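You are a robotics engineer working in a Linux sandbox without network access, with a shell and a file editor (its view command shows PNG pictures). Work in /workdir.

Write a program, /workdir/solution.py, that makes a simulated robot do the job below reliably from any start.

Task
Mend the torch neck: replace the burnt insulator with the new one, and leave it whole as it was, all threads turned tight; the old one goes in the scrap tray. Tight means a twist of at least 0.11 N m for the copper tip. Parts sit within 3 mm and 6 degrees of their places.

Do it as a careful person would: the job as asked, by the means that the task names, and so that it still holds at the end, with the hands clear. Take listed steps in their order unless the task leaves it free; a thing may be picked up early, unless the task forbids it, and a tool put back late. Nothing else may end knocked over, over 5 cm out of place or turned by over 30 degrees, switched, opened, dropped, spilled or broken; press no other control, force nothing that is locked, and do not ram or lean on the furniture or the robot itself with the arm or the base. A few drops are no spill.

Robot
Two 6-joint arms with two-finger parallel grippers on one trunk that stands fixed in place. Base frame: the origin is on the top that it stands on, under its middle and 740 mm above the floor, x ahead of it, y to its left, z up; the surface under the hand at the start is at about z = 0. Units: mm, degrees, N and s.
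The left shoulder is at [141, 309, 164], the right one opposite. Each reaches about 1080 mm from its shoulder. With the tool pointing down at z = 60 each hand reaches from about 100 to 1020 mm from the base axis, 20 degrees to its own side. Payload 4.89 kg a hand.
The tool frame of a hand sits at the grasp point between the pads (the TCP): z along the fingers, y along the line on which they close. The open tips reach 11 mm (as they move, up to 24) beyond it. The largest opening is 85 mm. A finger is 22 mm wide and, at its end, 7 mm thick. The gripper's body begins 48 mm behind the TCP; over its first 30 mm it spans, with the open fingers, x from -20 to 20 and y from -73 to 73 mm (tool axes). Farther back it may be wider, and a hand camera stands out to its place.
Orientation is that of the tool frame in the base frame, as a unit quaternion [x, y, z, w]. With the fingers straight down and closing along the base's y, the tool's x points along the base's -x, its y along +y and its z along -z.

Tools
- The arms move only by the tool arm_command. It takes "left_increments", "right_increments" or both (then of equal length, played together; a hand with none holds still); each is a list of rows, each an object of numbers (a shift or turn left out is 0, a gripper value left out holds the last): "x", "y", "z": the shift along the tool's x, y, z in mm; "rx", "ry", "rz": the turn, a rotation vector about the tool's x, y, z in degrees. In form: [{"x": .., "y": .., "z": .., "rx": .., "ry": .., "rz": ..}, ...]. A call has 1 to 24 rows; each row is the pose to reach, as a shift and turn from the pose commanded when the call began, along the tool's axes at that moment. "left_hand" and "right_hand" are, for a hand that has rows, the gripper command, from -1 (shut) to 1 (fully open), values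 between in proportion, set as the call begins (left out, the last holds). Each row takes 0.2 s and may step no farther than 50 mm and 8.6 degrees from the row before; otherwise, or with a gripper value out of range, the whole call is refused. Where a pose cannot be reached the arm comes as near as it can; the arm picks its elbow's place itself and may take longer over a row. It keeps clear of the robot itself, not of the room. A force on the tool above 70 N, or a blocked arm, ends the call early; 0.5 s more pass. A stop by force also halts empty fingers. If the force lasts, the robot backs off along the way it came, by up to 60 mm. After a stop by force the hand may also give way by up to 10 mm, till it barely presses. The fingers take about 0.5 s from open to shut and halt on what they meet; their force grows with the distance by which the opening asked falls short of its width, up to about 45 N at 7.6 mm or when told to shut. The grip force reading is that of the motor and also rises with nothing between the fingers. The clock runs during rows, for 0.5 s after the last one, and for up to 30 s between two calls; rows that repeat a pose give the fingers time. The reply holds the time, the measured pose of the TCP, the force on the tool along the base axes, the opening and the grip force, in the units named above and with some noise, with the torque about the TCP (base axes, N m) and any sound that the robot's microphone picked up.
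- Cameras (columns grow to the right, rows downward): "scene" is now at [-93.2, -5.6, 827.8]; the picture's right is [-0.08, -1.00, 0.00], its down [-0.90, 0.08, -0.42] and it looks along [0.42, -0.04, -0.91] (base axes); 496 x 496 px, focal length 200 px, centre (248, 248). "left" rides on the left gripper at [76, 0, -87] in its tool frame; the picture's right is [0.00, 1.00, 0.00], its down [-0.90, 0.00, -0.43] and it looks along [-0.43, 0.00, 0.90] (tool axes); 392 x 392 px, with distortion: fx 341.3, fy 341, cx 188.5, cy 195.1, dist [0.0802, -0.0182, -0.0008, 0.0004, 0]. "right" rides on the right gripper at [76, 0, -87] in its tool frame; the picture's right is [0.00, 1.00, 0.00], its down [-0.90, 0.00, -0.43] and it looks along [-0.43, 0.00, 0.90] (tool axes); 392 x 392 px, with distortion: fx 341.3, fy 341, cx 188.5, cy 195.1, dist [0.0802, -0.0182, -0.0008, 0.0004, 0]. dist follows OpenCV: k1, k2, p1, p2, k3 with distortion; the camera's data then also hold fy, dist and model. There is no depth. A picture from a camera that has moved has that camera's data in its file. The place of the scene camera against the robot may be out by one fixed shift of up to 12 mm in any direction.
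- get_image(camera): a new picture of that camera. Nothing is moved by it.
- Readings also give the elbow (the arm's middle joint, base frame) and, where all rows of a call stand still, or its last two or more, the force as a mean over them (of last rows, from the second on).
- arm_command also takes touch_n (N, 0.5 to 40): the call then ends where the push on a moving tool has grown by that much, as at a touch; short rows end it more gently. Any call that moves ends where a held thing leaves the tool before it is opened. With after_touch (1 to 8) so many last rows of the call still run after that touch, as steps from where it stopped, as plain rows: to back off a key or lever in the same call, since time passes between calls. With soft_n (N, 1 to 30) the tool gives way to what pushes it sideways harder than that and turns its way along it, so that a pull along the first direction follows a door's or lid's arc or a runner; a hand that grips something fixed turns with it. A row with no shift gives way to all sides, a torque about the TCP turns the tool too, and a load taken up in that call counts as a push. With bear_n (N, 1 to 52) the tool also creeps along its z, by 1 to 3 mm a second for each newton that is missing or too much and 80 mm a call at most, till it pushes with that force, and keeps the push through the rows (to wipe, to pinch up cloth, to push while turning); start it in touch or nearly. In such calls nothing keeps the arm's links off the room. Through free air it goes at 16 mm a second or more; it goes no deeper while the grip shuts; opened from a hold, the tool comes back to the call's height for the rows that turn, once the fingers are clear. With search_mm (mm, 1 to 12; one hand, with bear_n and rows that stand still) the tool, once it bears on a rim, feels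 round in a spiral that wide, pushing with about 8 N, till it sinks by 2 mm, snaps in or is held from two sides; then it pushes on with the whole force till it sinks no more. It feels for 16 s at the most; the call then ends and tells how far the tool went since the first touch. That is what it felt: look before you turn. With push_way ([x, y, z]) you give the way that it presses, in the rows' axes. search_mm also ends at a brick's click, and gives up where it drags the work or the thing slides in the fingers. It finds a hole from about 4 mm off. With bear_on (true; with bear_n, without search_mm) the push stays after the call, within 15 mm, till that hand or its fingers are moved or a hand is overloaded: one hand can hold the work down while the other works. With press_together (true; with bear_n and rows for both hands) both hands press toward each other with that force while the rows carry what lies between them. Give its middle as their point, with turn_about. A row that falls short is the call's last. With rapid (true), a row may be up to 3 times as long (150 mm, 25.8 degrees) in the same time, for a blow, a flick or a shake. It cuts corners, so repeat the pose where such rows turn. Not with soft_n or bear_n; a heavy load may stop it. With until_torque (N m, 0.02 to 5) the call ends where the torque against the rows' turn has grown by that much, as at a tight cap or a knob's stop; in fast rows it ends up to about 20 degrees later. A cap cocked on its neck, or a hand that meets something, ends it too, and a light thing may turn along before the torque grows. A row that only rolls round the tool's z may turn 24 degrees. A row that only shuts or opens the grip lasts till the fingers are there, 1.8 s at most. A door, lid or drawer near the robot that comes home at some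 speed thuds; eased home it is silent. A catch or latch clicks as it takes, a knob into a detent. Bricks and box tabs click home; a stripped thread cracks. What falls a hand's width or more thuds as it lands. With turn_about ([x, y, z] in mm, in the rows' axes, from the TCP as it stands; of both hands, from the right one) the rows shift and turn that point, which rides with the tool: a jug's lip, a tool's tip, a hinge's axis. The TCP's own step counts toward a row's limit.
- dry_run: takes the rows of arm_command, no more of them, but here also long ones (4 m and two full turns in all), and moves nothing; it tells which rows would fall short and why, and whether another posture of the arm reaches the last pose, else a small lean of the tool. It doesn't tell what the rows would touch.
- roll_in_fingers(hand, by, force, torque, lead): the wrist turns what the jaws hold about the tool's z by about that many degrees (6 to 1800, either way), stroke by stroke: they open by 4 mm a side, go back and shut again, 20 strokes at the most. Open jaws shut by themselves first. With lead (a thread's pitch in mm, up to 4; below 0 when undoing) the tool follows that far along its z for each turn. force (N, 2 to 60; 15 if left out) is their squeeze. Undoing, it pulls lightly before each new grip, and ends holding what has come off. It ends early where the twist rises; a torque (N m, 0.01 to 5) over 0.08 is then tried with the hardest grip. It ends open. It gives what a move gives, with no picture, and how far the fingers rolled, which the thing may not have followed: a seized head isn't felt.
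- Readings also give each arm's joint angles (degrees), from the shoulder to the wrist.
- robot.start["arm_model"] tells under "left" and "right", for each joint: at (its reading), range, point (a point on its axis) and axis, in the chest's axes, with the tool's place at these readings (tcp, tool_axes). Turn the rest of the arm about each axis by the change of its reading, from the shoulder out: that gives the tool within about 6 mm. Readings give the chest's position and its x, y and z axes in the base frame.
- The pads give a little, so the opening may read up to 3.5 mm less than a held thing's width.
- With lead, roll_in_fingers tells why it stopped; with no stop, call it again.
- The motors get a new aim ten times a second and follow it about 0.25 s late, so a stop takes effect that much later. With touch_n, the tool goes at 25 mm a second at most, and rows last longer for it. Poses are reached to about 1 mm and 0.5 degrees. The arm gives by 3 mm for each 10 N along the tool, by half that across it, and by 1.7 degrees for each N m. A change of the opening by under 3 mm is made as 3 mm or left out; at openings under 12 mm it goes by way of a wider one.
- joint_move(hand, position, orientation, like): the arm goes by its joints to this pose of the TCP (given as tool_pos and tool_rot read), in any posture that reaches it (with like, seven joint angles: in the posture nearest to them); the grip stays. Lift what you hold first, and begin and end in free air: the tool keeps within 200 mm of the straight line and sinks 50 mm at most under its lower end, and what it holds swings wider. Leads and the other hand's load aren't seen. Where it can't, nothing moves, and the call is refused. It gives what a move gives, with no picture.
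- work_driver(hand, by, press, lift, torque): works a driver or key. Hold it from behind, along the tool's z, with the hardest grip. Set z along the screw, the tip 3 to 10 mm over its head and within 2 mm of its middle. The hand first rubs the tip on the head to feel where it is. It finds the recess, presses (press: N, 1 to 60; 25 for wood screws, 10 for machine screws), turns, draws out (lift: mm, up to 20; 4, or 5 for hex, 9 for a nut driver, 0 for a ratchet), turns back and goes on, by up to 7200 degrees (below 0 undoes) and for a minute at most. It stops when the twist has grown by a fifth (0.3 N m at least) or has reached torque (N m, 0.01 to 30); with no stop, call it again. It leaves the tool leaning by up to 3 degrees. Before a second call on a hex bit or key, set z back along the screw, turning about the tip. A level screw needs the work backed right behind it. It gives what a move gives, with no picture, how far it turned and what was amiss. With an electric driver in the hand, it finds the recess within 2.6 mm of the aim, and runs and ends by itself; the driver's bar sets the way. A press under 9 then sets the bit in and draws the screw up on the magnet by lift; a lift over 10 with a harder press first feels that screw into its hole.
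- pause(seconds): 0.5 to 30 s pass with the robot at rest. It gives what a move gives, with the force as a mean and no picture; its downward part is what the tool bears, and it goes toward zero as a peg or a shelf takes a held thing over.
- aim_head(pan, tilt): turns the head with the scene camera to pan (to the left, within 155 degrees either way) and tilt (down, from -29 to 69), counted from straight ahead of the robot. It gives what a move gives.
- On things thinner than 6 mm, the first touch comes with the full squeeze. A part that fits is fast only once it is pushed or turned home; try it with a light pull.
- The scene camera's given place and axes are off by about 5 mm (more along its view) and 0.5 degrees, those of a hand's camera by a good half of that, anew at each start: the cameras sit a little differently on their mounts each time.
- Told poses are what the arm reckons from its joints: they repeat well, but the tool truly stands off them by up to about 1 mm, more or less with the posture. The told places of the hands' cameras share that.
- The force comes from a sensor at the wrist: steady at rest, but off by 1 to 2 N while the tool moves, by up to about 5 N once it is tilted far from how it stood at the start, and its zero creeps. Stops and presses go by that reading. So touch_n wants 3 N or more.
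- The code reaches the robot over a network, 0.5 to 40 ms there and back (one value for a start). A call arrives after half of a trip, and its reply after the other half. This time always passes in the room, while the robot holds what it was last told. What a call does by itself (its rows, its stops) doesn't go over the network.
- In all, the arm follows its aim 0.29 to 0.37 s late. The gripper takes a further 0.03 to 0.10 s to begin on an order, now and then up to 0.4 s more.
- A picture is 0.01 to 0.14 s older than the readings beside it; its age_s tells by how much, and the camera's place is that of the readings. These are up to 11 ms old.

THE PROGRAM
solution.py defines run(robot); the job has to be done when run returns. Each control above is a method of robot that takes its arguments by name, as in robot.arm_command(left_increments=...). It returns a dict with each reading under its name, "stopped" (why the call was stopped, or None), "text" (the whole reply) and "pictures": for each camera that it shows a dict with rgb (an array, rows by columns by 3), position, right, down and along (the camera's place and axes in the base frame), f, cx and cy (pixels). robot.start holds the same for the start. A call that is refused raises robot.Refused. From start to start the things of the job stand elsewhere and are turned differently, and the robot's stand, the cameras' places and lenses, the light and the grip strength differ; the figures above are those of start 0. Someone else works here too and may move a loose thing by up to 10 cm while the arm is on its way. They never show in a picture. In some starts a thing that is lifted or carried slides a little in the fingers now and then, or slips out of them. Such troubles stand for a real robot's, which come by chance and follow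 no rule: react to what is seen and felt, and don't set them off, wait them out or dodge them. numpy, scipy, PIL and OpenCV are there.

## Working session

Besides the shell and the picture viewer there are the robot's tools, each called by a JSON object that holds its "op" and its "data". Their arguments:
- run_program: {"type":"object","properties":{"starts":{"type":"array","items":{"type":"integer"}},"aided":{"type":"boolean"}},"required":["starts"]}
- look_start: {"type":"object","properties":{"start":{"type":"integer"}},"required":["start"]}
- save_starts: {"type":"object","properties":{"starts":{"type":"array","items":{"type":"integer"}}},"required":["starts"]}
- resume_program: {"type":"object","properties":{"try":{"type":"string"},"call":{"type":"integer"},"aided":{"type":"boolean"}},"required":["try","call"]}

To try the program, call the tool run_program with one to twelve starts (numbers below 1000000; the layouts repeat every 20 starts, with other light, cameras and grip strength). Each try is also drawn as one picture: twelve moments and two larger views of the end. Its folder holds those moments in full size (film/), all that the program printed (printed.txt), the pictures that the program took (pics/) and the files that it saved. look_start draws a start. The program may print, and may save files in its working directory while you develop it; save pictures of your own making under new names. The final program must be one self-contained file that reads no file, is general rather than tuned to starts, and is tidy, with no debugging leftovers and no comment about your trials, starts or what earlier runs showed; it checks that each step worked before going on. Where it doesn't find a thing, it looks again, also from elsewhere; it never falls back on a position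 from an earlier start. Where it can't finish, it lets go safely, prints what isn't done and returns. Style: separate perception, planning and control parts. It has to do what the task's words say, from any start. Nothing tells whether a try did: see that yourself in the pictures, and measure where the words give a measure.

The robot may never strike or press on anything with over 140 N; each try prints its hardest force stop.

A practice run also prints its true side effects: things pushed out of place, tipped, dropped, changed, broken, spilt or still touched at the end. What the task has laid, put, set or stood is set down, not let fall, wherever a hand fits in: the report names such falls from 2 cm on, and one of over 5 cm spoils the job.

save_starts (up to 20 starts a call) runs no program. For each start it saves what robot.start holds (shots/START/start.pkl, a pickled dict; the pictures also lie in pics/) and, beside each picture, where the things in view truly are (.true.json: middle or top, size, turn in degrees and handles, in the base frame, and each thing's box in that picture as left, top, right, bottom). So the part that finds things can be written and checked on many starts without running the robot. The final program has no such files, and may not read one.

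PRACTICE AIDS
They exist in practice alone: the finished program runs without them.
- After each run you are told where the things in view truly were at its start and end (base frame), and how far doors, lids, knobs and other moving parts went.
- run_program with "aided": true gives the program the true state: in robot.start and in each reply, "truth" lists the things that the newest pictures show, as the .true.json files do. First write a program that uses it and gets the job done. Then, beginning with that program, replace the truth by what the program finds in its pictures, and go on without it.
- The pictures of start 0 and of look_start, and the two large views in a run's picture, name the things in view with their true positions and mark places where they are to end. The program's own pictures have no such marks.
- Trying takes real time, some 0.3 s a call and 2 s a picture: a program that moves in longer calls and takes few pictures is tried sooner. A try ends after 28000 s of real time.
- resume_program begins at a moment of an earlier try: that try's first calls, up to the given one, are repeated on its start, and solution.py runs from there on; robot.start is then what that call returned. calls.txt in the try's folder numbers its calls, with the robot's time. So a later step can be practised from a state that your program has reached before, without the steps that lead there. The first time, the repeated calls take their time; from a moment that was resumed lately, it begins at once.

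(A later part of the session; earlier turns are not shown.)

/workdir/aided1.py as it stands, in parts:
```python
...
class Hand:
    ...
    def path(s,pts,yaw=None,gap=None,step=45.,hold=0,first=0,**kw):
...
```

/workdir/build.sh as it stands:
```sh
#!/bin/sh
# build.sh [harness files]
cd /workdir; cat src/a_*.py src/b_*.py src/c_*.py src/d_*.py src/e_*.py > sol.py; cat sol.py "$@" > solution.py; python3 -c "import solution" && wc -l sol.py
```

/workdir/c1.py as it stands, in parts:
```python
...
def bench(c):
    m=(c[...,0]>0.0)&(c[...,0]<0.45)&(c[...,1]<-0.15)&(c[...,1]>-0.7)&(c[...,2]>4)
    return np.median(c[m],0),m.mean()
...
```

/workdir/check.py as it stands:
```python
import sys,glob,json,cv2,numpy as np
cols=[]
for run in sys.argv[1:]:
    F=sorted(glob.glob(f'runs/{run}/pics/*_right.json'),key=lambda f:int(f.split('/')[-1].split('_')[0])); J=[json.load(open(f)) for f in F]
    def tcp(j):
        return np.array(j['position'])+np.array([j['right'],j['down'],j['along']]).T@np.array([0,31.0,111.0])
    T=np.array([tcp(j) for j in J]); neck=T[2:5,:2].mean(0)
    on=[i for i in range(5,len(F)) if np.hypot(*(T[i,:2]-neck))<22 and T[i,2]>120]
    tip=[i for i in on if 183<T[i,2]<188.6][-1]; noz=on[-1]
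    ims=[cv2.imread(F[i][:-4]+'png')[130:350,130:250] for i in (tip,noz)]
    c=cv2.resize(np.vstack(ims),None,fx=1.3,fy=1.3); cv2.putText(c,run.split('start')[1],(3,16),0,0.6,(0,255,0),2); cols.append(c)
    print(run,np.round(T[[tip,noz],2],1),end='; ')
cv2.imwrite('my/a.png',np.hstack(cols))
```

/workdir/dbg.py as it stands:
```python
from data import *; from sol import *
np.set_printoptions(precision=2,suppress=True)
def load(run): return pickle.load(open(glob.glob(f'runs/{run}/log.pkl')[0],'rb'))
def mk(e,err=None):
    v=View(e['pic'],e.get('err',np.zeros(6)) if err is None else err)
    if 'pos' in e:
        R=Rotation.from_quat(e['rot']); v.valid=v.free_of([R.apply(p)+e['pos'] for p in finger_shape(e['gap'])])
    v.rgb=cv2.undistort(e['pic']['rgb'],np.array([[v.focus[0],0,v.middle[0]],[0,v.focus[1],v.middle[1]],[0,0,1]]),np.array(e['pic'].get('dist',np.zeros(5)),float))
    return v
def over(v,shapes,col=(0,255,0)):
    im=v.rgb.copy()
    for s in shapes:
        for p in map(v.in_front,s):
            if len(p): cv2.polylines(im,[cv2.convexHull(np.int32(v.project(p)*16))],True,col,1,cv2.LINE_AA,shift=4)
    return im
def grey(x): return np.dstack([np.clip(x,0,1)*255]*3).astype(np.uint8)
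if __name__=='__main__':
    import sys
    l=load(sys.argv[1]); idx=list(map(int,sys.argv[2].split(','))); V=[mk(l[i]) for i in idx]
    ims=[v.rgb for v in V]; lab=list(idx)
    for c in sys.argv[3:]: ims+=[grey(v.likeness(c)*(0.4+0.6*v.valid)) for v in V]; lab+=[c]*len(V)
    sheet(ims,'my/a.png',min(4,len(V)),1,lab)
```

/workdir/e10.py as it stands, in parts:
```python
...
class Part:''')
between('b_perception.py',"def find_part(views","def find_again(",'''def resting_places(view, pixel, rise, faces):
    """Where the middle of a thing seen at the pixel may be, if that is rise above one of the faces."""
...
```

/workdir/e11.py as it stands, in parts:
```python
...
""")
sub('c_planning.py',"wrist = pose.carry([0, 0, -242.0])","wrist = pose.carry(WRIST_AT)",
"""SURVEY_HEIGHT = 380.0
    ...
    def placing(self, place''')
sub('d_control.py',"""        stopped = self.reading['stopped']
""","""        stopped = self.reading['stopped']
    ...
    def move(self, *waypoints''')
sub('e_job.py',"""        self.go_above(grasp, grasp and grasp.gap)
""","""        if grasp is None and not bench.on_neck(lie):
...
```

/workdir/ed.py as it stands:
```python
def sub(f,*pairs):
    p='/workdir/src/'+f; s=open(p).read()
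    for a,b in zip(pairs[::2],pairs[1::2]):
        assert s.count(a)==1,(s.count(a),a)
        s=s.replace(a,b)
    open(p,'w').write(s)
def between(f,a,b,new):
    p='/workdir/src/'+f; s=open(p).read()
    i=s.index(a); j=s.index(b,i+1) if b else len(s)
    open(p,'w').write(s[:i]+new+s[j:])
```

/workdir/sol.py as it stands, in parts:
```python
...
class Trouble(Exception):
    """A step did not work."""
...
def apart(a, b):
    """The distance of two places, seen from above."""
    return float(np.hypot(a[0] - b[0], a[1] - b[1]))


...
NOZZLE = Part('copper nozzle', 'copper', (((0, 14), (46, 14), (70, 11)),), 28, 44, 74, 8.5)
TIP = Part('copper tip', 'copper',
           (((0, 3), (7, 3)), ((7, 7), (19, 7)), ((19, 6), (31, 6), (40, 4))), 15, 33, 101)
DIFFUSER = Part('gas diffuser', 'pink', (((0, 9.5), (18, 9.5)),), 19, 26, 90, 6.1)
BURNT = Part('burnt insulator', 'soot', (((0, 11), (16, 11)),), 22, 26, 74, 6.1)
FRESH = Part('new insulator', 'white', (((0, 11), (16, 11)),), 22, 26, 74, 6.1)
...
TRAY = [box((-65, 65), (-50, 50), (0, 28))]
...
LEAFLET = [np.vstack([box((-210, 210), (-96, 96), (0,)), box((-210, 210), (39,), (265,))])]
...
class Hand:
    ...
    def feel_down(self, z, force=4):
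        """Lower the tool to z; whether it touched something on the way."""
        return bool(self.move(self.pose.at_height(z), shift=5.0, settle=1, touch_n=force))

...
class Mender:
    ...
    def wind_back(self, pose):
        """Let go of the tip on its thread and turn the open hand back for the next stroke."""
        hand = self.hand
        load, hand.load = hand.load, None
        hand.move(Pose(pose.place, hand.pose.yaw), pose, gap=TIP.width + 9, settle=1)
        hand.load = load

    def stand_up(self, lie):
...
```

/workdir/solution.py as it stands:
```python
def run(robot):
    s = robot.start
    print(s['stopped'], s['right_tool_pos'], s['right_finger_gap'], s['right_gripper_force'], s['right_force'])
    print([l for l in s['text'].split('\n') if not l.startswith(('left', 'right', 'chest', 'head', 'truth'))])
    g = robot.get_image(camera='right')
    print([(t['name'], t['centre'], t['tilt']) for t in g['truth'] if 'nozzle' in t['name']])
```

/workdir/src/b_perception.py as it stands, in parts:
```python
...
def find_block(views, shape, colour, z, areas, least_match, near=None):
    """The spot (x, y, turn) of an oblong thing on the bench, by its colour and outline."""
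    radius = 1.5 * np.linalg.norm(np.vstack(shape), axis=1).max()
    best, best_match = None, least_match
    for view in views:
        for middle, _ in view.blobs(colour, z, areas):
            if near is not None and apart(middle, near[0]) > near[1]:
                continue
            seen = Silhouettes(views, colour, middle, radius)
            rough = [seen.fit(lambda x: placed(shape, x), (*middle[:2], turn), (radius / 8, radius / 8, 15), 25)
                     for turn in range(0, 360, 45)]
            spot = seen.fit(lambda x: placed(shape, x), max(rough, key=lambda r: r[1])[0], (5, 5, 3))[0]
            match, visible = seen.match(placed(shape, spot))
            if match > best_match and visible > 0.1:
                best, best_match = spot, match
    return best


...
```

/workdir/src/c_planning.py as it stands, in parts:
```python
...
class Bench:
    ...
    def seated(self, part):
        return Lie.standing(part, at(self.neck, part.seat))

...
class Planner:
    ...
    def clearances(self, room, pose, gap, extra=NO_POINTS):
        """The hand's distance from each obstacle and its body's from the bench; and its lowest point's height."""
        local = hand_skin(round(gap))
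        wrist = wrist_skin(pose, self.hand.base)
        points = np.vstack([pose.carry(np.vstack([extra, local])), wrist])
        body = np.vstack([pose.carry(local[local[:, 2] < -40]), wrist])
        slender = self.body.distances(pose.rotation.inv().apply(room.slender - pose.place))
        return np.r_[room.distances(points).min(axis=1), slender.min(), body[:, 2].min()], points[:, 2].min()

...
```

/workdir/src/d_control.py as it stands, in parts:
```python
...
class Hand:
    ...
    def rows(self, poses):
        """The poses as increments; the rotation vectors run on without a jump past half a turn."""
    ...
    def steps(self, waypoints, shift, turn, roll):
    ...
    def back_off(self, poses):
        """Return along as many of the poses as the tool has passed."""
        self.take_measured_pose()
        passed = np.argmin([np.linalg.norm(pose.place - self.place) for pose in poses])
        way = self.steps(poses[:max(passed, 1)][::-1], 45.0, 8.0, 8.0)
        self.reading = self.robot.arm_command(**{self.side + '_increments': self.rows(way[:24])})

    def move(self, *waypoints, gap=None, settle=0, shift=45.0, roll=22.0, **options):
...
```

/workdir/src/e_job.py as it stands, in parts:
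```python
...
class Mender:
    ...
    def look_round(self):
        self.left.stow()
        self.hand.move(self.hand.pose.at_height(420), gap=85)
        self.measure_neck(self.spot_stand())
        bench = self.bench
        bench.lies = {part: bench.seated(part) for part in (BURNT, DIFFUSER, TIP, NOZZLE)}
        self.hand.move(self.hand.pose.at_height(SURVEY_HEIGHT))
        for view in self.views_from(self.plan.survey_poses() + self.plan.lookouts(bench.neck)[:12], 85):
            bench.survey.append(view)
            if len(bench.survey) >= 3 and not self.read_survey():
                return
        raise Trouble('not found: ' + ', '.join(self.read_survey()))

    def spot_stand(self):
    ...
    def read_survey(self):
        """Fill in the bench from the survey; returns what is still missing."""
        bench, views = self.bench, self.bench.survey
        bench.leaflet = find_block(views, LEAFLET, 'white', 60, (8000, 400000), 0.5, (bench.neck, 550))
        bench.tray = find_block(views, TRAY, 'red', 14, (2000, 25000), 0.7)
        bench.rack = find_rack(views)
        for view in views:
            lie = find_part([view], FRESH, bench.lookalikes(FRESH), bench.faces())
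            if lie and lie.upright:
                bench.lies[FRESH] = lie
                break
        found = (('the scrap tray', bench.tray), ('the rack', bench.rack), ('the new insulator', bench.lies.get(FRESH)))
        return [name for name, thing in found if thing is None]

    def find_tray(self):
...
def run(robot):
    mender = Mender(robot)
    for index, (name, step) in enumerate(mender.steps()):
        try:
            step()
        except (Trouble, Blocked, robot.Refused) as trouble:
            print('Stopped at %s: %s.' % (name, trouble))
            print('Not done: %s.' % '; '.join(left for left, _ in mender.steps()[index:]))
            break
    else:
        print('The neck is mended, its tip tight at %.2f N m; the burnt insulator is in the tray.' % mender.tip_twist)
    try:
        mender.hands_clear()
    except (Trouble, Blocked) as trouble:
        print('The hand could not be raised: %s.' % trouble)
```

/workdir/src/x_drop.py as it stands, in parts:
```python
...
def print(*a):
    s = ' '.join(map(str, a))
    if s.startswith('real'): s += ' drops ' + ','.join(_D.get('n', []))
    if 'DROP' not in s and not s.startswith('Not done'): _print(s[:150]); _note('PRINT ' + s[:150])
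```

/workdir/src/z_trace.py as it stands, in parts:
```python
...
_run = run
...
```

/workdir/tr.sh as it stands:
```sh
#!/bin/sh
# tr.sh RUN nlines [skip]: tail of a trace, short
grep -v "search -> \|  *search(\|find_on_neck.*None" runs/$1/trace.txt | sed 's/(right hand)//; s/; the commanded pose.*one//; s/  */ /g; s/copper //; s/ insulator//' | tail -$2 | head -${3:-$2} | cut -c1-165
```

```bash
cd /workdir && cat > /tmp/p.py <<'E'
import sys; sys.path.insert(0,'/workdir')
from ed import *
sub('b_perception.py','if match > best_match and visible > 0.1:','if match > best_match and visible * len(views) > 0.2:')
sub('c_planning.py','slender.min(), body','slender.min(initial=20), body')
sub('e_job.py','''        bench.lies = {part: bench.seated(part) for part in (BURNT, DIFFUSER, TIP, NOZZLE)}
''','''        bench.lies = {part: bench.seated(part) for part in (BURNT, DIFFUSER, TIP, NOZZLE)}
        self.lost_at = bench.neck
''','''            if len(bench.survey) >= 3 and not self.read_survey():
                return
        raise Trouble('not found: ' + ', '.join(self.read_survey()))
''','''            if len(bench.survey) >= 3 and self.read_survey():
                break
        if bench.tray is None or FRESH not in bench.lies:
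            raise Trouble('the %s was not found' % ('scrap tray' if bench.tray is None else FRESH.name))
''','''        """Fill in the bench from the survey; returns what is still missing."""''','''        """Fill in the bench from the survey; whether all its things were found."""''',
'''        found = (('the scrap tray', bench.tray), ('the rack', bench.rack), ('the new insulator', bench.lies.get(FRESH)))
        return [name for name, thing in found if thing is None]
''','''        return all(thing is not None for thing in (bench.leaflet, bench.tray, bench.rack, bench.lies.get(FRESH)))
''','''    except (Trouble, Blocked) as trouble:
        print('The hand could not''','''    except (Trouble, Blocked, robot.Refused) as trouble:
        print('The hand could not''')
E
python3 /tmp/p.py && ./build.sh && cat > t22.py <<'E'
from dbg import *
import time
from multiprocessing import Pool
def one(run):
    l=load(run); neck=l[5]['bench']['neck']
    T={}
    for e in l[:12]: T.update(e['truth'])
    out=[]
    for idx in ((5,6,7),(5,6,7,8),(1,2,3,4,5,6,7,8,9,10)):
        V=[mk(l[i]) for i in idx]
        a=find_block(V, LEAFLET, 'white', 60, (8000, 400000), 0.5, (neck, 550)); b=find_block(V, TRAY, 'red', 14, (2000, 25000), 0.7)
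        out.append('/'.join('None' if s is None else '%.0f'%apart(s,T[n]['centre']) for s,n in ((a,'leaflet'),(b,'scrap tray'))))
    return run[9:]+':'+' '.join(out)
if __name__=='__main__':
    runs=[r.split('/')[1] for r in sorted(glob.glob('runs/058_*/log.pkl')+glob.glob('runs/062_*/log.pkl')+glob.glob('runs/050_start30/log.pkl'))]
    print(' | '.join(Pool(2).map(one,runs)))
E
time python3 t22.py
```

```text
1737 sol.py
30:3/1 3/2 3/5 | 40:5/1 5/2 6/9 | 41:4/1 4/1 5/5 | 42:3/1 3/1 4/6 | 43:2/2 2/3 2/4 | 44:3/2 3/1 3/5 | 45:5/1 5/1 4/7 | 46:3/1 3/1 3/4 | 47:4/3 4/5 4/6 | 48:2/4 2/4 2/5 | 49:4/1 4/2 4/3 | 50:7/2 7/2 6/4 | 51:4/1 3/1 4/5 | 52:4/3 3/3 3/3 | 53:3/1 3/0 4/7 | 54:5/1 5/2 6/4 | 55:4/1 3/1 6/3 | 56:1/2 1/2 0/6 | 57:3/1 3/1 3/8 | 58:4/2 4/2 4/3 | 59:2/3 2/3 3/6
real	1m20.491s
user	2m27.923s
sys	0m0.815s
```

```bash
cd /workdir && cat > src/x_fail.py <<'E'
def _main(robot):
    global find_stand, find_part
    c = [t['centre'] for t in robot.start['truth'] if 'nozzle' in t['name']][0]
    mode = {155: 'stand', 205: 'blocked', 255: 'fresh', 305: 'hole'}[round(c[0])]
    print('mode', mode)
    if mode == 'stand': find_stand = lambda view: None
    if mode == 'fresh':
        f = find_part; find_part = lambda views, part, *a: None if part is FRESH else f(views, part, *a)
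    if mode == 'blocked':
        n = [0]; real = robot.arm_command
        def cmd(**k):
            r = real(**k); h = _S['hand']
            if h and h.load and len(k) == 1:
                n[0] += 1
                if n[0] == 4: r = dict(r, stopped='stopped in row 2: the arm was blocked')
            return r
        robot.arm_command = cmd
    if mode == 'hole':
        def bad(self, part): raise Trouble('test')
        Mender.put_in_tray = bad; Mender.retrieve_with_left = lambda s, p: None
    _run(robot)
E
./build.sh src/z_trace.py src/x_fail.py
```

```text
1737 sol.py
```

{"op": "run_program", "data": {"starts": [60,61,62,63], "aided": true}}

```text
start 60: the program ran to its end; ended at 21 s after 16 calls; force stops 0; side effects: none; picture: runs/073_start60/film.png
truly, at the start (base frame, mm): new insulator middle [251.0, 43.0, 8.0], turned -107.0 degrees; copper nozzle middle [155.0, 145.0, 109.0], turned -90.0 degrees; neck scrap top [172.0, -90.0, 4.0], turned 168.0 degrees; leaflet middle [506.0, 315.0, 133.0], turned -92.0 degrees; ball valve lever middle [376.0, -298.0, 48.0], turned to 0.0 degrees (shut 90.0, open 0.0)
truly, at the end (base frame, mm): new insulator middle [251.0, 43.0, 8.0], turned -107.0 degrees; copper nozzle middle [155.0, 145.0, 109.0], turned -90.0 degrees; neck scrap top [172.0, -90.0, 4.0], turned 168.0 degrees; ball valve lever middle [376.0, -298.0, 48.0], turned to 0.0 degrees (shut 90.0, open 0.0); scrap tray middle [172.0, -90.0, 14.0], turned 168.0 degrees; ball valve middle [370.0, -285.0, 22.0], turned -65.0 degrees
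truly, parts that move: ball valve lever turns from 90 (shut) to 0 (open) degrees: 0 at the start, 0 to 0 on the way, 0 at the end
mode stand
Stopped at finding the things: the stand with the neck was not found.
Not done: finding the things; taking off the nozzle; unscrewing the tip; taking off the diffuser; scrapping the burnt insulator; fitting the new insulator; fitting the diffuser; screwing the tip in tight; pushing the nozzle on; checking the scrap tray.
real 26 sim 21

start 61: the program ran to its end; ended at 56 s after 40 calls; force stops 0; side effects: none; picture: runs/073_start61/film.png
truly, at the start (base frame, mm): copper nozzle middle [205.0, 45.0, 109.0], turned -90.0 degrees; neck scrap top [237.0, -216.0, 4.0], turned 91.0 degrees; leaflet middle [510.0, 147.0, 133.0], turned -99.0 degrees; ball valve middle [420.0, -385.0, 22.0], turned -65.0 degrees
truly, at the end (base frame, mm): new insulator middle [206.0, -66.0, 8.0], turned -64.0 degrees; copper nozzle middle [205.0, 45.0, 131.0], turned -90.0 degrees; burnt insulator middle [205.0, 45.0, 82.0], turned -90.0 degrees; neck scrap top [237.0, -216.0, 4.0], turned 91.0 degrees; scrap tray middle [237.0, -216.0, 14.0], turned 91.0 degrees; leaflet middle [510.0, 147.0, 133.0], turned -99.0 degrees
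truly, parts that move: ball valve lever turns from 90 (shut) to 0 (open) degrees: 0 at the start, 0 to 0 on the way, 0 at the end
mode blocked
Stopped at taking off the nozzle: the right arm has met something.
Not done: taking off the nozzle; unscrewing the tip; taking off the diffuser; scrapping the burnt insulator; fitting the new insulator; fitting the diffuser; screwing the tip in tight; pushing the nozzle on; checking the scrap tray.
The hand could not be raised: the right arm was held up: it fell short.
real 66 sim 56

start 62: the program ran to its end; ended at 138 s after 67 calls; force stops 0; side effects: none; picture: runs/073_start62/film.png
truly, at the start (base frame, mm): new insulator middle [155.0, 42.0, 8.0], turned 93.0 degrees; copper nozzle middle [255.0, 95.0, 109.0], turned -90.0 degrees; neck scrap top [190.0, -78.0, 4.0], turned 9.0 degrees; leaflet middle [509.0, 390.0, 133.0], turned -99.0 degrees; ball valve lever middle [476.0, -349.0, 48.0], turned to 0.0 degrees (shut 90.0, open 0.0); ball valve middle [470.0, -335.0, 22.0], turned -65.0 degrees
truly, at the end (base frame, mm): copper nozzle middle [255.0, 95.0, 109.0], turned -90.0 degrees; neck scrap top [190.0, -78.0, 4.0], turned 9.0 degrees; scrap tray middle [190.0, -78.0, 14.0], turned 9.0 degrees; ball valve lever middle [476.0, -349.0, 48.0], turned to 0.0 degrees (shut 90.0, open 0.0); ball valve middle [470.0, -335.0, 22.0], turned -65.0 degrees
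truly, parts that move: ball valve lever turns from 90 (shut) to 0 (open) degrees: 0 at the start, 0 to 0 on the way, 0 at the end
mode fresh
Stopped at finding the things: the new insulator was not found.
Not done: finding the things; taking off the nozzle; unscrewing the tip; taking off the diffuser; scrapping the burnt insulator; fitting the new insulator; fitting the diffuser; screwing the tip in tight; pushing the nozzle on; checking the scrap tray.
real 174 sim 138

start 63: the program ran to its end; ended at 238 s after 176 calls; force stops 0; side effects: none; picture: runs/073_start63/film.png
truly, at the start (base frame, mm): new insulator middle [303.0, 193.0, 8.0], turned -5.0 degrees; copper nozzle middle [305.0, 95.0, 109.0], turned -90.0 degrees; neck scrap top [343.0, -69.0, 4.0], turned -74.0 degrees; leaflet middle [527.0, 382.0, 133.0], turned -71.0 degrees; scrap tray middle [343.0, -69.0, 14.0], turned -74.0 degrees; ball valve lever middle [526.0, -349.0, 48.0], turned to 0.0 degrees (shut 90.0, open 0.0)
truly, at the end (base frame, mm): new insulator middle [303.0, 193.0, 8.0], turned -5.0 degrees; copper nozzle middle [404.0, 161.0, 35.0], turned -90.0 degrees; burnt insulator middle [240.0, -79.0, 8.0], turned -90.0 degrees; neck scrap top [343.0, -69.0, 4.0], turned -74.0 degrees; scrap tray middle [343.0, -69.0, 14.0], turned -74.0 degrees; ball valve lever middle [526.0, -349.0, 48.0], turned to 0.0 degrees (shut 90.0, open 0.0); ball valve middle [520.0, -335.0, 22.0], turned -65.0 degrees
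truly, parts that move: ball valve lever turns from 90 (shut) to 0 (open) degrees: 0 at the start, 0 to 0 on the way, 0 at the end
mode hole
Trying again, since test.
Trying again, since test.
Stopped at scrapping the burnt insulator: test.
Not done: scrapping the burnt insulator; fitting the new insulator; fitting the diffuser; screwing the tip in tight; pushing the nozzle on; checking the scrap tray.
real 259 sim 238
```

```bash
cd /workdir && python3 - <<'E'
from ed import *
sub('d_control.py','''        way = self.steps(poses[:max(passed, 1)][::-1], 45.0, 8.0, 8.0)
        self.reading = self.robot.arm_command(**{self.side + '_increments': self.rows(way[:24])})
''','''        way = self.steps(poses[:max(passed, 1)][::-1], 45.0, 8.0, 8.0)[:24]
        self.reading = self.robot.arm_command(**{self.side + '_increments': self.rows(way)})
        self.pose, self.commanded = way[-1], way[-1].rotation
''')
sub('x_fail.py',"n[0] == 4","n[0] == (4 if c[1] < 100 else 7)")
E
./build.sh src/z_trace.py src/x_fail.py
```

```text
1738 sol.py
```

{"op": "run_program", "data": {"starts": [61,77], "aided": true}}

```text
start 61: the program ran to its end; ended at 64 s after 48 calls; force stops 0; side effects: none; picture: runs/074_start61/film.png
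truly, at the start (base frame, mm): copper nozzle middle [205.0, 45.0, 109.0], turned -90.0 degrees; neck scrap top [237.0, -216.0, 4.0], turned 91.0 degrees; leaflet middle [510.0, 147.0, 133.0], turned -99.0 degrees; ball valve middle [420.0, -385.0, 22.0], turned -65.0 degrees
truly, at the end (base frame, mm): new insulator middle [206.0, -66.0, 8.0], turned -64.0 degrees; copper nozzle middle [300.0, 100.0, 35.0], turned -90.0 degrees; neck scrap top [237.0, -216.0, 4.0], turned 91.0 degrees; scrap tray middle [237.0, -216.0, 14.0], turned 91.0 degrees; leaflet middle [510.0, 147.0, 133.0], turned -99.0 degrees; ball valve lever middle [426.0, -399.0, 48.0], turned to 0.0 degrees (shut 90.0, open 0.0); ball valve middle [420.0, -385.0, 22.0], turned -65.0 degrees
truly, parts that move: ball valve lever turns from 90 (shut) to 0 (open) degrees: 0 at the start, 0 to 0 on the way, 0 at the end
mode blocked
Stopped at taking off the nozzle: the right arm has met something.
Not done: taking off the nozzle; unscrewing the tip; taking off the diffuser; scrapping the burnt insulator; fitting the new insulator; fitting the diffuser; screwing the tip in tight; pushing the nozzle on; checking the scrap tray.
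real 82 sim 64

start 77: the program ran to its end; ended at 67 s after 48 calls; force stops 0; side effects: none; picture: runs/074_start77/film.png
truly, at the start (base frame, mm): copper nozzle middle [205.0, 145.0, 109.0], turned -90.0 degrees; neck scrap top [222.0, -99.0, 4.0], turned -81.0 degrees; leaflet middle [447.0, 458.0, 133.0], turned -85.0 degrees
truly, at the end (base frame, mm): copper nozzle middle [428.0, -53.0, 14.0], turned 147.0 degrees; neck scrap top [222.0, -99.0, 4.0], turned -81.0 degrees; scrap tray middle [222.0, -99.0, 14.0], turned -81.0 degrees; ball valve lever middle [426.0, -299.0, 48.0], turned to 0.0 degrees (shut 90.0, open 0.0); ball valve middle [420.0, -285.0, 22.0], turned -65.0 degrees
truly, parts that move: ball valve lever turns from 90 (shut) to 0 (open) degrees: 0 at the start, 0 to 0 on the way, 0 at the end
mode blocked
Stopped at taking off the nozzle: the right arm has met something.
Not done: taking off the nozzle; unscrewing the tip; taking off the diffuser; scrapping the burnt insulator; fitting the new insulator; fitting the diffuser; screwing the tip in tight; pushing the nozzle on; checking the scrap tray.
real 82 sim 67
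```

```bash
cd /workdir && ./tr.sh 074_start77 18; ./tr.sh 074_start61 10; tail -22 runs/074_start77/calls.txt | tr '\n' ';'
```

```text
 31.7 lift_off(<nozzle [204.7 145. 109. ] up>)
 31.7 take(<nozzle [204.7 145. 109. ] up>,G<[204.7 145. 118. ] y0 t0> w28 g48)
 41.4 feel_down(118.00,5) -> False at [204.8 144.4 118. ] F [ 0.2 -0.2 0.2] Tz 0.01 gap 48.0 gf 0
 44.9 grip(<nozzle [204.7 145. 109. ] up>,28,0) -> True at [204.1 144.9 118.4] F [ 0. -2.7 1.2] Tz 0.03 gap 28.0 gf 46
 44.9 take -> True 
 46.4 !! heard: pop <[204.1 145.4 142. ] y0 t0> Tz 0.00
 47.6 lift_off -> True 
 47.6 park(nozzle)
 47.6 free_placing([204.7 145. ]) -> G<[209.4 40. 44.4] y0 t0> w28 g48 
 47.6 set_down(G<[209.4 40. 44.4] y0 t0> w28 g48)
 54.5 hands_clear()
 54.5 free_placing([207.8 79.6 142.8],0.00) -> G<[209.4 40. 44.4] y0 t0> w28 g48 
 54.5 set_down(G<[209.4 40. 44.4] y0 t0> w28 g48)
 56.7 TROUBLE the nozzle slipped
 56.7 !! heard: thud | stopped in row 2 : the held thing left the tool <[208.3 66.6 106.7] y0 t0> Tz 0.01
stopped in row 20 : the force on the tool changed by as much as was asked; the commanded pose now lies on the row's line, as far along as the tool got
 61.2 !! stopped in row 20 : the force on the tool changed by as much as was asked; the commanded pose now lies on the row's line, as far along as the tool got <[208
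 61.2 feel_down(10) -> True at [208.4 66.5 24. ] F [ 0.3 -0.5 1.4] Tz 0.02 gap 0.0 gf 37
 46.4 lift_off -> True 
 46.4 park(nozzle)
 46.4 free_placing([204.8 45.1]) -> G<[299.9 100. 44. ] y0 t0> w28 g48 
 46.4 set_down(G<[299.9 100. 44. ] y0 t0> w28 g48)
 49.7 hands_clear()
 49.7 free_placing([204.8 44.9 201.7],0.00) -> G<[299.9 100. 44. ] y0 t0> w28 g48 
 49.7 set_down(G<[299.9 100. 44. ] y0 t0> w28 g48)
stopped in row 5 : the force on the tool changed by as much as was asked; the commanded pose now lies on the row's line, as far along as the tool got
 58.1 !! stopped in row 5 : the force on the tool changed by as much as was asked; the commanded pose now lies on the row's line, as far along as the tool got <[299.
 58.1 feel_down(-5.97) -> True at [299.9 99.9 44.1] F [-0.2 -0.2 1.7] Tz 0.01 gap 28.0 gf 43
27 41.4 s arm_command;28 42.5 s arm_command;29 43.6 s arm_command;30 44.9 s arm_command;31 46.4 s arm_command;32 47.6 s arm_command;33 48.0 s dry_run;34 48.2 s dry_run;35 49.0 s arm_command;36 50.1 s arm_command;37 51.2 s arm_command;38 52.3 s arm_command;39 53.4 s arm_command;40 54.5 s arm_command;41 54.6 s dry_run;42 54.7 s dry_run;43 55.6 s arm_command;44 56.7 s arm_command;45 61.2 s arm_command;46 62.8 s arm_command;47 62.8 s dry_run;48 66.9 s arm_command;
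```

```bash
cd /workdir && python3 - <<'E'
from ed import *
sub('e_job.py','''            load, hand.load = hand.load, None
            if load:
                hand.feel_down(10)
''','''            load, hand.load, self.lost_at = hand.load, None, hand.place
            if load and hand.gap > 4:
                hand.feel_down(10)
''')
E
./build.sh && awk 'length>120{print FILENAME": "FNR}' solution.py; cp sol.py sol_v7.py; cmp sol.py solution.py; grep -n "open(\|pickle\|truth\|import " solution.py; diff sol_v6.py sol_v7.py
```

```text
1738 sol.py
9:from dataclasses import dataclass
10:from functools import lru_cache
11:from itertools import chain, combinations, product
13:import cv2
14:import numpy as np
15:from scipy.ndimage import maximum_filter1d
16:from scipy.optimize import least_squares, minimize
17:from scipy.spatial import ConvexHull
18:from scipy.spatial.transform import Rotation
516c516
<             if match > best_match and visible > 0.1:
---
>             if match > best_match and visible * len(views) > 0.2:
843c843
<         return np.r_[room.distances(points).min(axis=1), slender.min(), body[:, 2].min()], points[:, 2].min()
---
>         return np.r_[room.distances(points).min(axis=1), slender.min(initial=20), body[:, 2].min()], points[:, 2].min()
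1089,1090c1089,1091
<         way = self.steps(poses[:max(passed, 1)][::-1], 45.0, 8.0, 8.0)
<         self.reading = self.robot.arm_command(**{self.side + '_increments': self.rows(way[:24])})
---
>         way = self.steps(poses[:max(passed, 1)][::-1], 45.0, 8.0, 8.0)[:24]
>         self.reading = self.robot.arm_command(**{self.side + '_increments': self.rows(way)})
>         self.pose, self.commanded = way[-1], way[-1].rotation
1255a1257
>         self.lost_at = bench.neck
1259,1261c1261,1264
<             if len(bench.survey) >= 3 and not self.read_survey():
<                 return
<         raise Trouble('not found: ' + ', '.join(self.read_survey()))
---
>             if len(bench.survey) >= 3 and self.read_survey():
>                 break
>         if bench.tray is None or FRESH not in bench.lies:
>             raise Trouble('the %s was not found' % ('scrap tray' if bench.tray is None else FRESH.name))
1299c1302
<         """Fill in the bench from the survey; returns what is still missing."""
---
>         """Fill in the bench from the survey; whether all its things were found."""
1309,1310c1312
<         found = (('the scrap tray', bench.tray), ('the rack', bench.rack), ('the new insulator', bench.lies.get(FRESH)))
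<         return [name for name, thing in found if thing is None]
---
>         return all(thing is not None for thing in (bench.leaflet, bench.tray, bench.rack, bench.lies.get(FRESH)))
1712,1713c1714,1715
<             load, hand.load = hand.load, None
<             if load:
---
>             load, hand.load, self.lost_at = hand.load, None, hand.place
>             if load and hand.gap > 4:
1735c1737
<     except (Trouble, Blocked) as trouble:
---
>     except (Trouble, Blocked, robot.Refused) as trouble:
```

{"op": "run_program", "data": {"starts": [521010,522111,523212,524313,525414,526515,527616,528717,529818,530919]}}

```text
start 521010: the program ran to its end; ended at 420 s after 285 calls; force stops 0; side effects: none; picture: runs/075_start521010/film.png
truly, at the start (base frame, mm): new insulator middle [198.0, -52.0, 8.0], turned 157.0 degrees; copper nozzle middle [305.0, 45.0, 109.0], turned -90.0 degrees; neck scrap top [376.0, -127.0, 4.0], turned 126.0 degrees; leaflet middle [582.0, 298.0, 133.0], turned -77.0 degrees; ball valve lever middle [526.0, -399.0, 48.0], turned to 0.0 degrees (shut 90.0, open 0.0); ball valve middle [520.0, -385.0, 22.0], turned -65.0 degrees; scrap tray middle [376.0, -127.0, 14.0], turned 126.0 degrees
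truly, at the end (base frame, mm): copper tip middle [305.0, 45.0, 121.0], turned -153.0 degrees; copper nozzle middle [305.0, 45.0, 109.0], turned -119.0 degrees; burnt insulator middle [375.0, -130.0, 12.0], turned -151.0 degrees; neck scrap top [376.0, -127.0, 4.0], turned 126.0 degrees; scrap tray middle [376.0, -127.0, 14.0], turned 126.0 degrees; ball valve lever middle [526.0, -399.0, 48.0], turned to 0.0 degrees (shut 90.0, open 0.0)
truly, parts that move: ball valve lever turns from 90 (shut) to 0 (open) degrees: 0 at the start, 0 to 0 on the way, 0 at the end
The neck is mended, its tip tight at 0.21 N m; the burnt insulator is in the tray.

start 522111: the program ran to its end; ended at 407 s after 275 calls; force stops 0; side effects: none; picture: runs/075_start522111/film.png
truly, at the start (base frame, mm): new insulator middle [252.0, 11.0, 8.0], turned -52.0 degrees; copper nozzle middle [155.0, 95.0, 109.0], turned -90.0 degrees; neck scrap top [172.0, -95.0, 4.0], turned 93.0 degrees; leaflet middle [417.0, 356.0, 133.0], turned -76.0 degrees
truly, at the end (base frame, mm): copper nozzle middle [155.0, 95.0, 109.0], turned -90.0 degrees; burnt insulator middle [171.0, -97.0, 12.0], turned -90.0 degrees; neck scrap top [172.0, -95.0, 4.0], turned 93.0 degrees; scrap tray middle [172.0, -95.0, 14.0], turned 93.0 degrees; ball valve lever middle [376.0, -349.0, 48.0], turned to 0.0 degrees (shut 90.0, open 0.0); ball valve middle [370.0, -335.0, 22.0], turned -65.0 degrees
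truly, parts that move: ball valve lever turns from 90 (shut) to 0 (open) degrees: 0 at the start, 0 to 0 on the way, 0 at the end
The neck is mended, its tip tight at 0.16 N m; the burnt insulator is in the tray.

start 523212: the program ran to its end; ended at 419 s after 274 calls; force stops 0; side effects: none; picture: runs/075_start523212/film.png
truly, at the start (base frame, mm): new insulator middle [126.0, 8.0, 8.0], turned 146.0 degrees; copper nozzle middle [255.0, 45.0, 109.0], turned -90.0 degrees; neck scrap top [329.0, -92.0, 4.0], turned -42.0 degrees; leaflet middle [600.0, 236.0, 133.0], turned -94.0 degrees; scrap tray middle [329.0, -92.0, 14.0], turned -42.0 degrees
truly, at the end (base frame, mm): copper tip middle [255.0, 45.0, 121.0], turned 136.0 degrees; copper nozzle middle [255.0, 45.0, 109.0], turned -90.0 degrees; burnt insulator middle [329.0, -93.0, 12.0], turned -135.0 degrees; neck scrap top [329.0, -92.0, 4.0], turned -42.0 degrees; scrap tray middle [329.0, -92.0, 14.0], turned -42.0 degrees; ball valve lever middle [476.0, -399.0, 48.0], turned to 0.0 degrees (shut 90.0, open 0.0); ball valve middle [470.0, -385.0, 22.0], turned -65.0 degrees
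truly, parts that move: ball valve lever turns from 90 (shut) to 0 (open) degrees: 0 at the start, 0 to 0 on the way, 0 at the end
The neck is mended, its tip tight at 0.18 N m; the burnt insulator is in the tray.

start 524313: the program ran to its end; ended at 392 s after 275 calls; force stops 0; side effects: none; picture: runs/075_start524313/film.png
truly, at the start (base frame, mm): new insulator middle [160.0, 57.0, 8.0], turned -85.0 degrees; copper nozzle middle [305.0, 145.0, 109.0], turned -90.0 degrees; neck scrap top [335.0, -96.0, 4.0], turned 78.0 degrees; leaflet middle [562.0, 268.0, 133.0], turned -76.0 degrees; ball valve lever middle [526.0, -299.0, 48.0], turned to 0.0 degrees (shut 90.0, open 0.0); ball valve middle [520.0, -285.0, 22.0], turned -65.0 degrees; scrap tray middle [335.0, -96.0, 14.0], turned 78.0 degrees
truly, at the end (base frame, mm): copper tip middle [305.0, 145.0, 121.0], turned 151.0 degrees; copper nozzle middle [305.0, 145.0, 109.0], turned -115.0 degrees; burnt insulator middle [334.0, -97.0, 12.0], turned -87.0 degrees; neck scrap top [335.0, -96.0, 4.0], turned 78.0 degrees; scrap tray middle [335.0, -96.0, 14.0], turned 78.0 degrees; ball valve lever middle [526.0, -299.0, 48.0], turned to 0.0 degrees (shut 90.0, open 0.0); ball valve middle [520.0, -285.0, 22.0], turned -65.0 degrees
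truly, parts that move: ball valve lever turns from 90 (shut) to 0 (open) degrees: 0 at the start, 0 to 0 on the way, 0 at the end
The neck is mended, its tip tight at 0.20 N m; the burnt insulator is in the tray.

start 525414: the program ran to its end; ended at 444 s after 306 calls; force stops 0; side effects: none; picture: runs/075_start525414/film.png
truly, at the start (base frame, mm): copper nozzle middle [305.0, 145.0, 109.0], turned -90.0 degrees; neck scrap top [398.0, 20.0, 4.0], turned -17.0 degrees; leaflet middle [545.0, 378.0, 133.0], turned -92.0 degrees; ball valve lever middle [526.0, -299.0, 48.0], turned to 0.0 degrees (shut 90.0, open 0.0); scrap tray middle [398.0, 20.0, 14.0], turned -17.0 degrees; ball valve middle [520.0, -285.0, 22.0], turned -65.0 degrees
truly, at the end (base frame, mm): copper tip middle [305.0, 145.0, 121.0], turned -91.0 degrees; copper nozzle middle [305.0, 145.0, 109.0], turned -89.0 degrees; burnt insulator middle [396.0, 19.0, 12.0], turned -90.0 degrees; neck scrap top [398.0, 20.0, 4.0], turned -17.0 degrees; scrap tray middle [398.0, 20.0, 14.0], turned -17.0 degrees; ball valve lever middle [526.0, -299.0, 48.0], turned to 0.0 degrees (shut 90.0, open 0.0); ball valve middle [520.0, -285.0, 22.0], turned -65.0 degrees
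truly, parts that move: ball valve lever turns from 90 (shut) to 0 (open) degrees: 0 at the start, 0 to 0 on the way, 0 at the end
Trying again, since the copper nozzle slipped.
The neck is mended, its tip tight at 0.16 N m; the burnt insulator is in the tray.

start 526515: the program ran to its end; ended at 426 s after 286 calls; force stops 0; side effects: none; picture: runs/075_start526515/film.png
truly, at the start (base frame, mm): copper nozzle middle [305.0, 45.0, 109.0], turned -90.0 degrees; neck scrap top [223.0, -82.0, 4.0], turned 17.0 degrees; leaflet middle [603.0, 288.0, 133.0], turned -90.0 degrees; ball valve lever middle [526.0, -399.0, 48.0], turned to 0.0 degrees (shut 90.0, open 0.0); ball valve middle [520.0, -385.0, 22.0], turned -65.0 degrees
truly, at the end (base frame, mm): copper nozzle middle [305.0, 45.0, 109.0], turned -90.0 degrees; burnt insulator middle [221.0, -83.0, 12.0], turned -90.0 degrees; neck scrap top [223.0, -82.0, 4.0], turned 17.0 degrees; scrap tray middle [223.0, -82.0, 14.0], turned 17.0 degrees; ball valve lever middle [526.0, -399.0, 48.0], turned to 0.0 degrees (shut 90.0, open 0.0)
truly, parts that move: ball valve lever turns from 90 (shut) to 0 (open) degrees: 0 at the start, 0 to 0 on the way, 0 at the end
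The neck is mended, its tip tight at 0.17 N m; the burnt insulator is in the tray.

start 527616: the program ran to its end; ended at 392 s after 267 calls; force stops 0; side effects: none; picture: runs/075_start527616/film.png
truly, at the start (base frame, mm): copper nozzle middle [305.0, 95.0, 109.0], turned -90.0 degrees; neck scrap top [233.0, -51.0, 4.0], turned 8.0 degrees; leaflet middle [543.0, 228.0, 133.0], turned -84.0 degrees; ball valve middle [520.0, -335.0, 22.0], turned -65.0 degrees
truly, at the end (base frame, mm): copper nozzle middle [305.0, 95.0, 109.0], turned -90.0 degrees; burnt insulator middle [231.0, -53.0, 12.0], turned -150.0 degrees; neck scrap top [233.0, -51.0, 4.0], turned 8.0 degrees; scrap tray middle [233.0, -51.0, 14.0], turned 8.0 degrees; ball valve middle [520.0, -335.0, 22.0], turned -65.0 degrees
The neck is mended, its tip tight at 0.19 N m; the burnt insulator is in the tray.

start 528717: the program ran to its end; ended at 383 s after 267 calls; force stops 0; side effects: none; picture: runs/075_start528717/film.png
truly, at the start (base frame, mm): new insulator middle [146.0, 231.0, 8.0], turned 68.0 degrees; copper nozzle middle [205.0, 145.0, 109.0], turned -90.0 degrees; neck scrap top [222.0, -99.0, 4.0], turned -81.0 degrees; leaflet middle [447.0, 458.0, 133.0], turned -85.0 degrees; enamel mug middle [580.0, 930.0, 40.0], turned 110.0 degrees
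truly, at the end (base frame, mm): copper nozzle middle [205.0, 145.0, 109.0], turned -90.0 degrees; burnt insulator middle [220.0, -97.0, 12.0], turned -90.0 degrees; neck scrap top [222.0, -99.0, 4.0], turned -81.0 degrees; scrap tray middle [222.0, -99.0, 14.0], turned -81.0 degrees; ball valve lever middle [426.0, -298.0, 48.0], turned to 0.0 degrees (shut 90.0, open 0.0); ball valve middle [420.0, -285.0, 22.0], turned -65.0 degrees
truly, parts that move: ball valve lever turns from 90 (shut) to 0 (open) degrees: 0 at the start, 0 to 0 on the way, 0 at the end
The neck is mended, its tip tight at 0.18 N m; the burnt insulator is in the tray.

start 529818: the program ran to its end; ended at 418 s after 284 calls; force stops 0; side effects: none; picture: runs/075_start529818/film.png
truly, at the start (base frame, mm): new insulator middle [400.0, 78.0, 8.0], turned -161.0 degrees; copper nozzle middle [255.0, 95.0, 109.0], turned -90.0 degrees; neck scrap top [185.0, -77.0, 4.0], turned -55.0 degrees; leaflet middle [562.0, 343.0, 133.0], turned -84.0 degrees; ball valve lever middle [476.0, -348.0, 48.0], turned to 0.0 degrees (shut 90.0, open 0.0)
truly, at the end (base frame, mm): copper nozzle middle [255.0, 95.0, 109.0], turned -96.0 degrees; burnt insulator middle [183.0, -76.0, 12.0], turned -91.0 degrees; neck scrap top [185.0, -77.0, 4.0], turned -55.0 degrees; scrap tray middle [185.0, -77.0, 14.0], turned -55.0 degrees; ball valve lever middle [476.0, -348.0, 48.0], turned to 0.0 degrees (shut 90.0, open 0.0); ball valve middle [470.0, -335.0, 22.0], turned -65.0 degrees
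truly, parts that move: ball valve lever turns from 90 (shut) to 0 (open) degrees: 0 at the start, 0 to 0 on the way, 0 at the end
The neck is mended, its tip tight at 0.16 N m; the burnt insulator is in the tray.

start 530919: the program ran to its end; ended at 404 s after 273 calls; force stops 0; side effects: none; picture: runs/075_start530919/film.png
truly, at the start (base frame, mm): copper nozzle middle [305.0, 95.0, 109.0], turned -90.0 degrees; neck scrap top [476.0, -116.0, 4.0], turned -82.0 degrees; leaflet middle [546.0, 224.0, 133.0], turned -79.0 degrees; scrap tray middle [476.0, -116.0, 14.0], turned -82.0 degrees; ball valve lever middle [526.0, -349.0, 48.0], turned to 0.0 degrees (shut 90.0, open 0.0); ball valve middle [520.0, -335.0, 22.0], turned -65.0 degrees
truly, at the end (base frame, mm): copper nozzle middle [305.0, 95.0, 109.0], turned -90.0 degrees; burnt insulator middle [480.0, -118.0, 12.0], turned -150.0 degrees; neck scrap top [476.0, -116.0, 4.0], turned -82.0 degrees; scrap tray middle [476.0, -116.0, 14.0], turned -82.0 degrees; ball valve lever middle [526.0, -349.0, 48.0], turned to 0.0 degrees (shut 90.0, open 0.0); ball valve middle [520.0, -335.0, 22.0], turned -65.0 degrees
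truly, parts that move: ball valve lever turns from 90 (shut) to 0 (open) degrees: 0 at the start, 0 to 0 on the way, 0 at the end
The neck is mended, its tip tight at 0.19 N m; the burnt insulator is in the tray.
```

```bash
cd /workdir && python3 check.py $(cd runs; ls -d 075_*)
```

```text
075_start521010 [186.7 190.3]; 075_start522111 [187.4 190.4]; 075_start523212 [187.4 191.7]; 075_start524313 [187.5 190.6]; 075_start525414 [187.1 191.3]; 075_start526515 [186.9 192. ]; 075_start527616 [186.8 190.1]; 075_start528717 [186.9 190.9]; 075_start529818 [186.9 191.8]; 075_start530919 [187.6 190.1]; 
```

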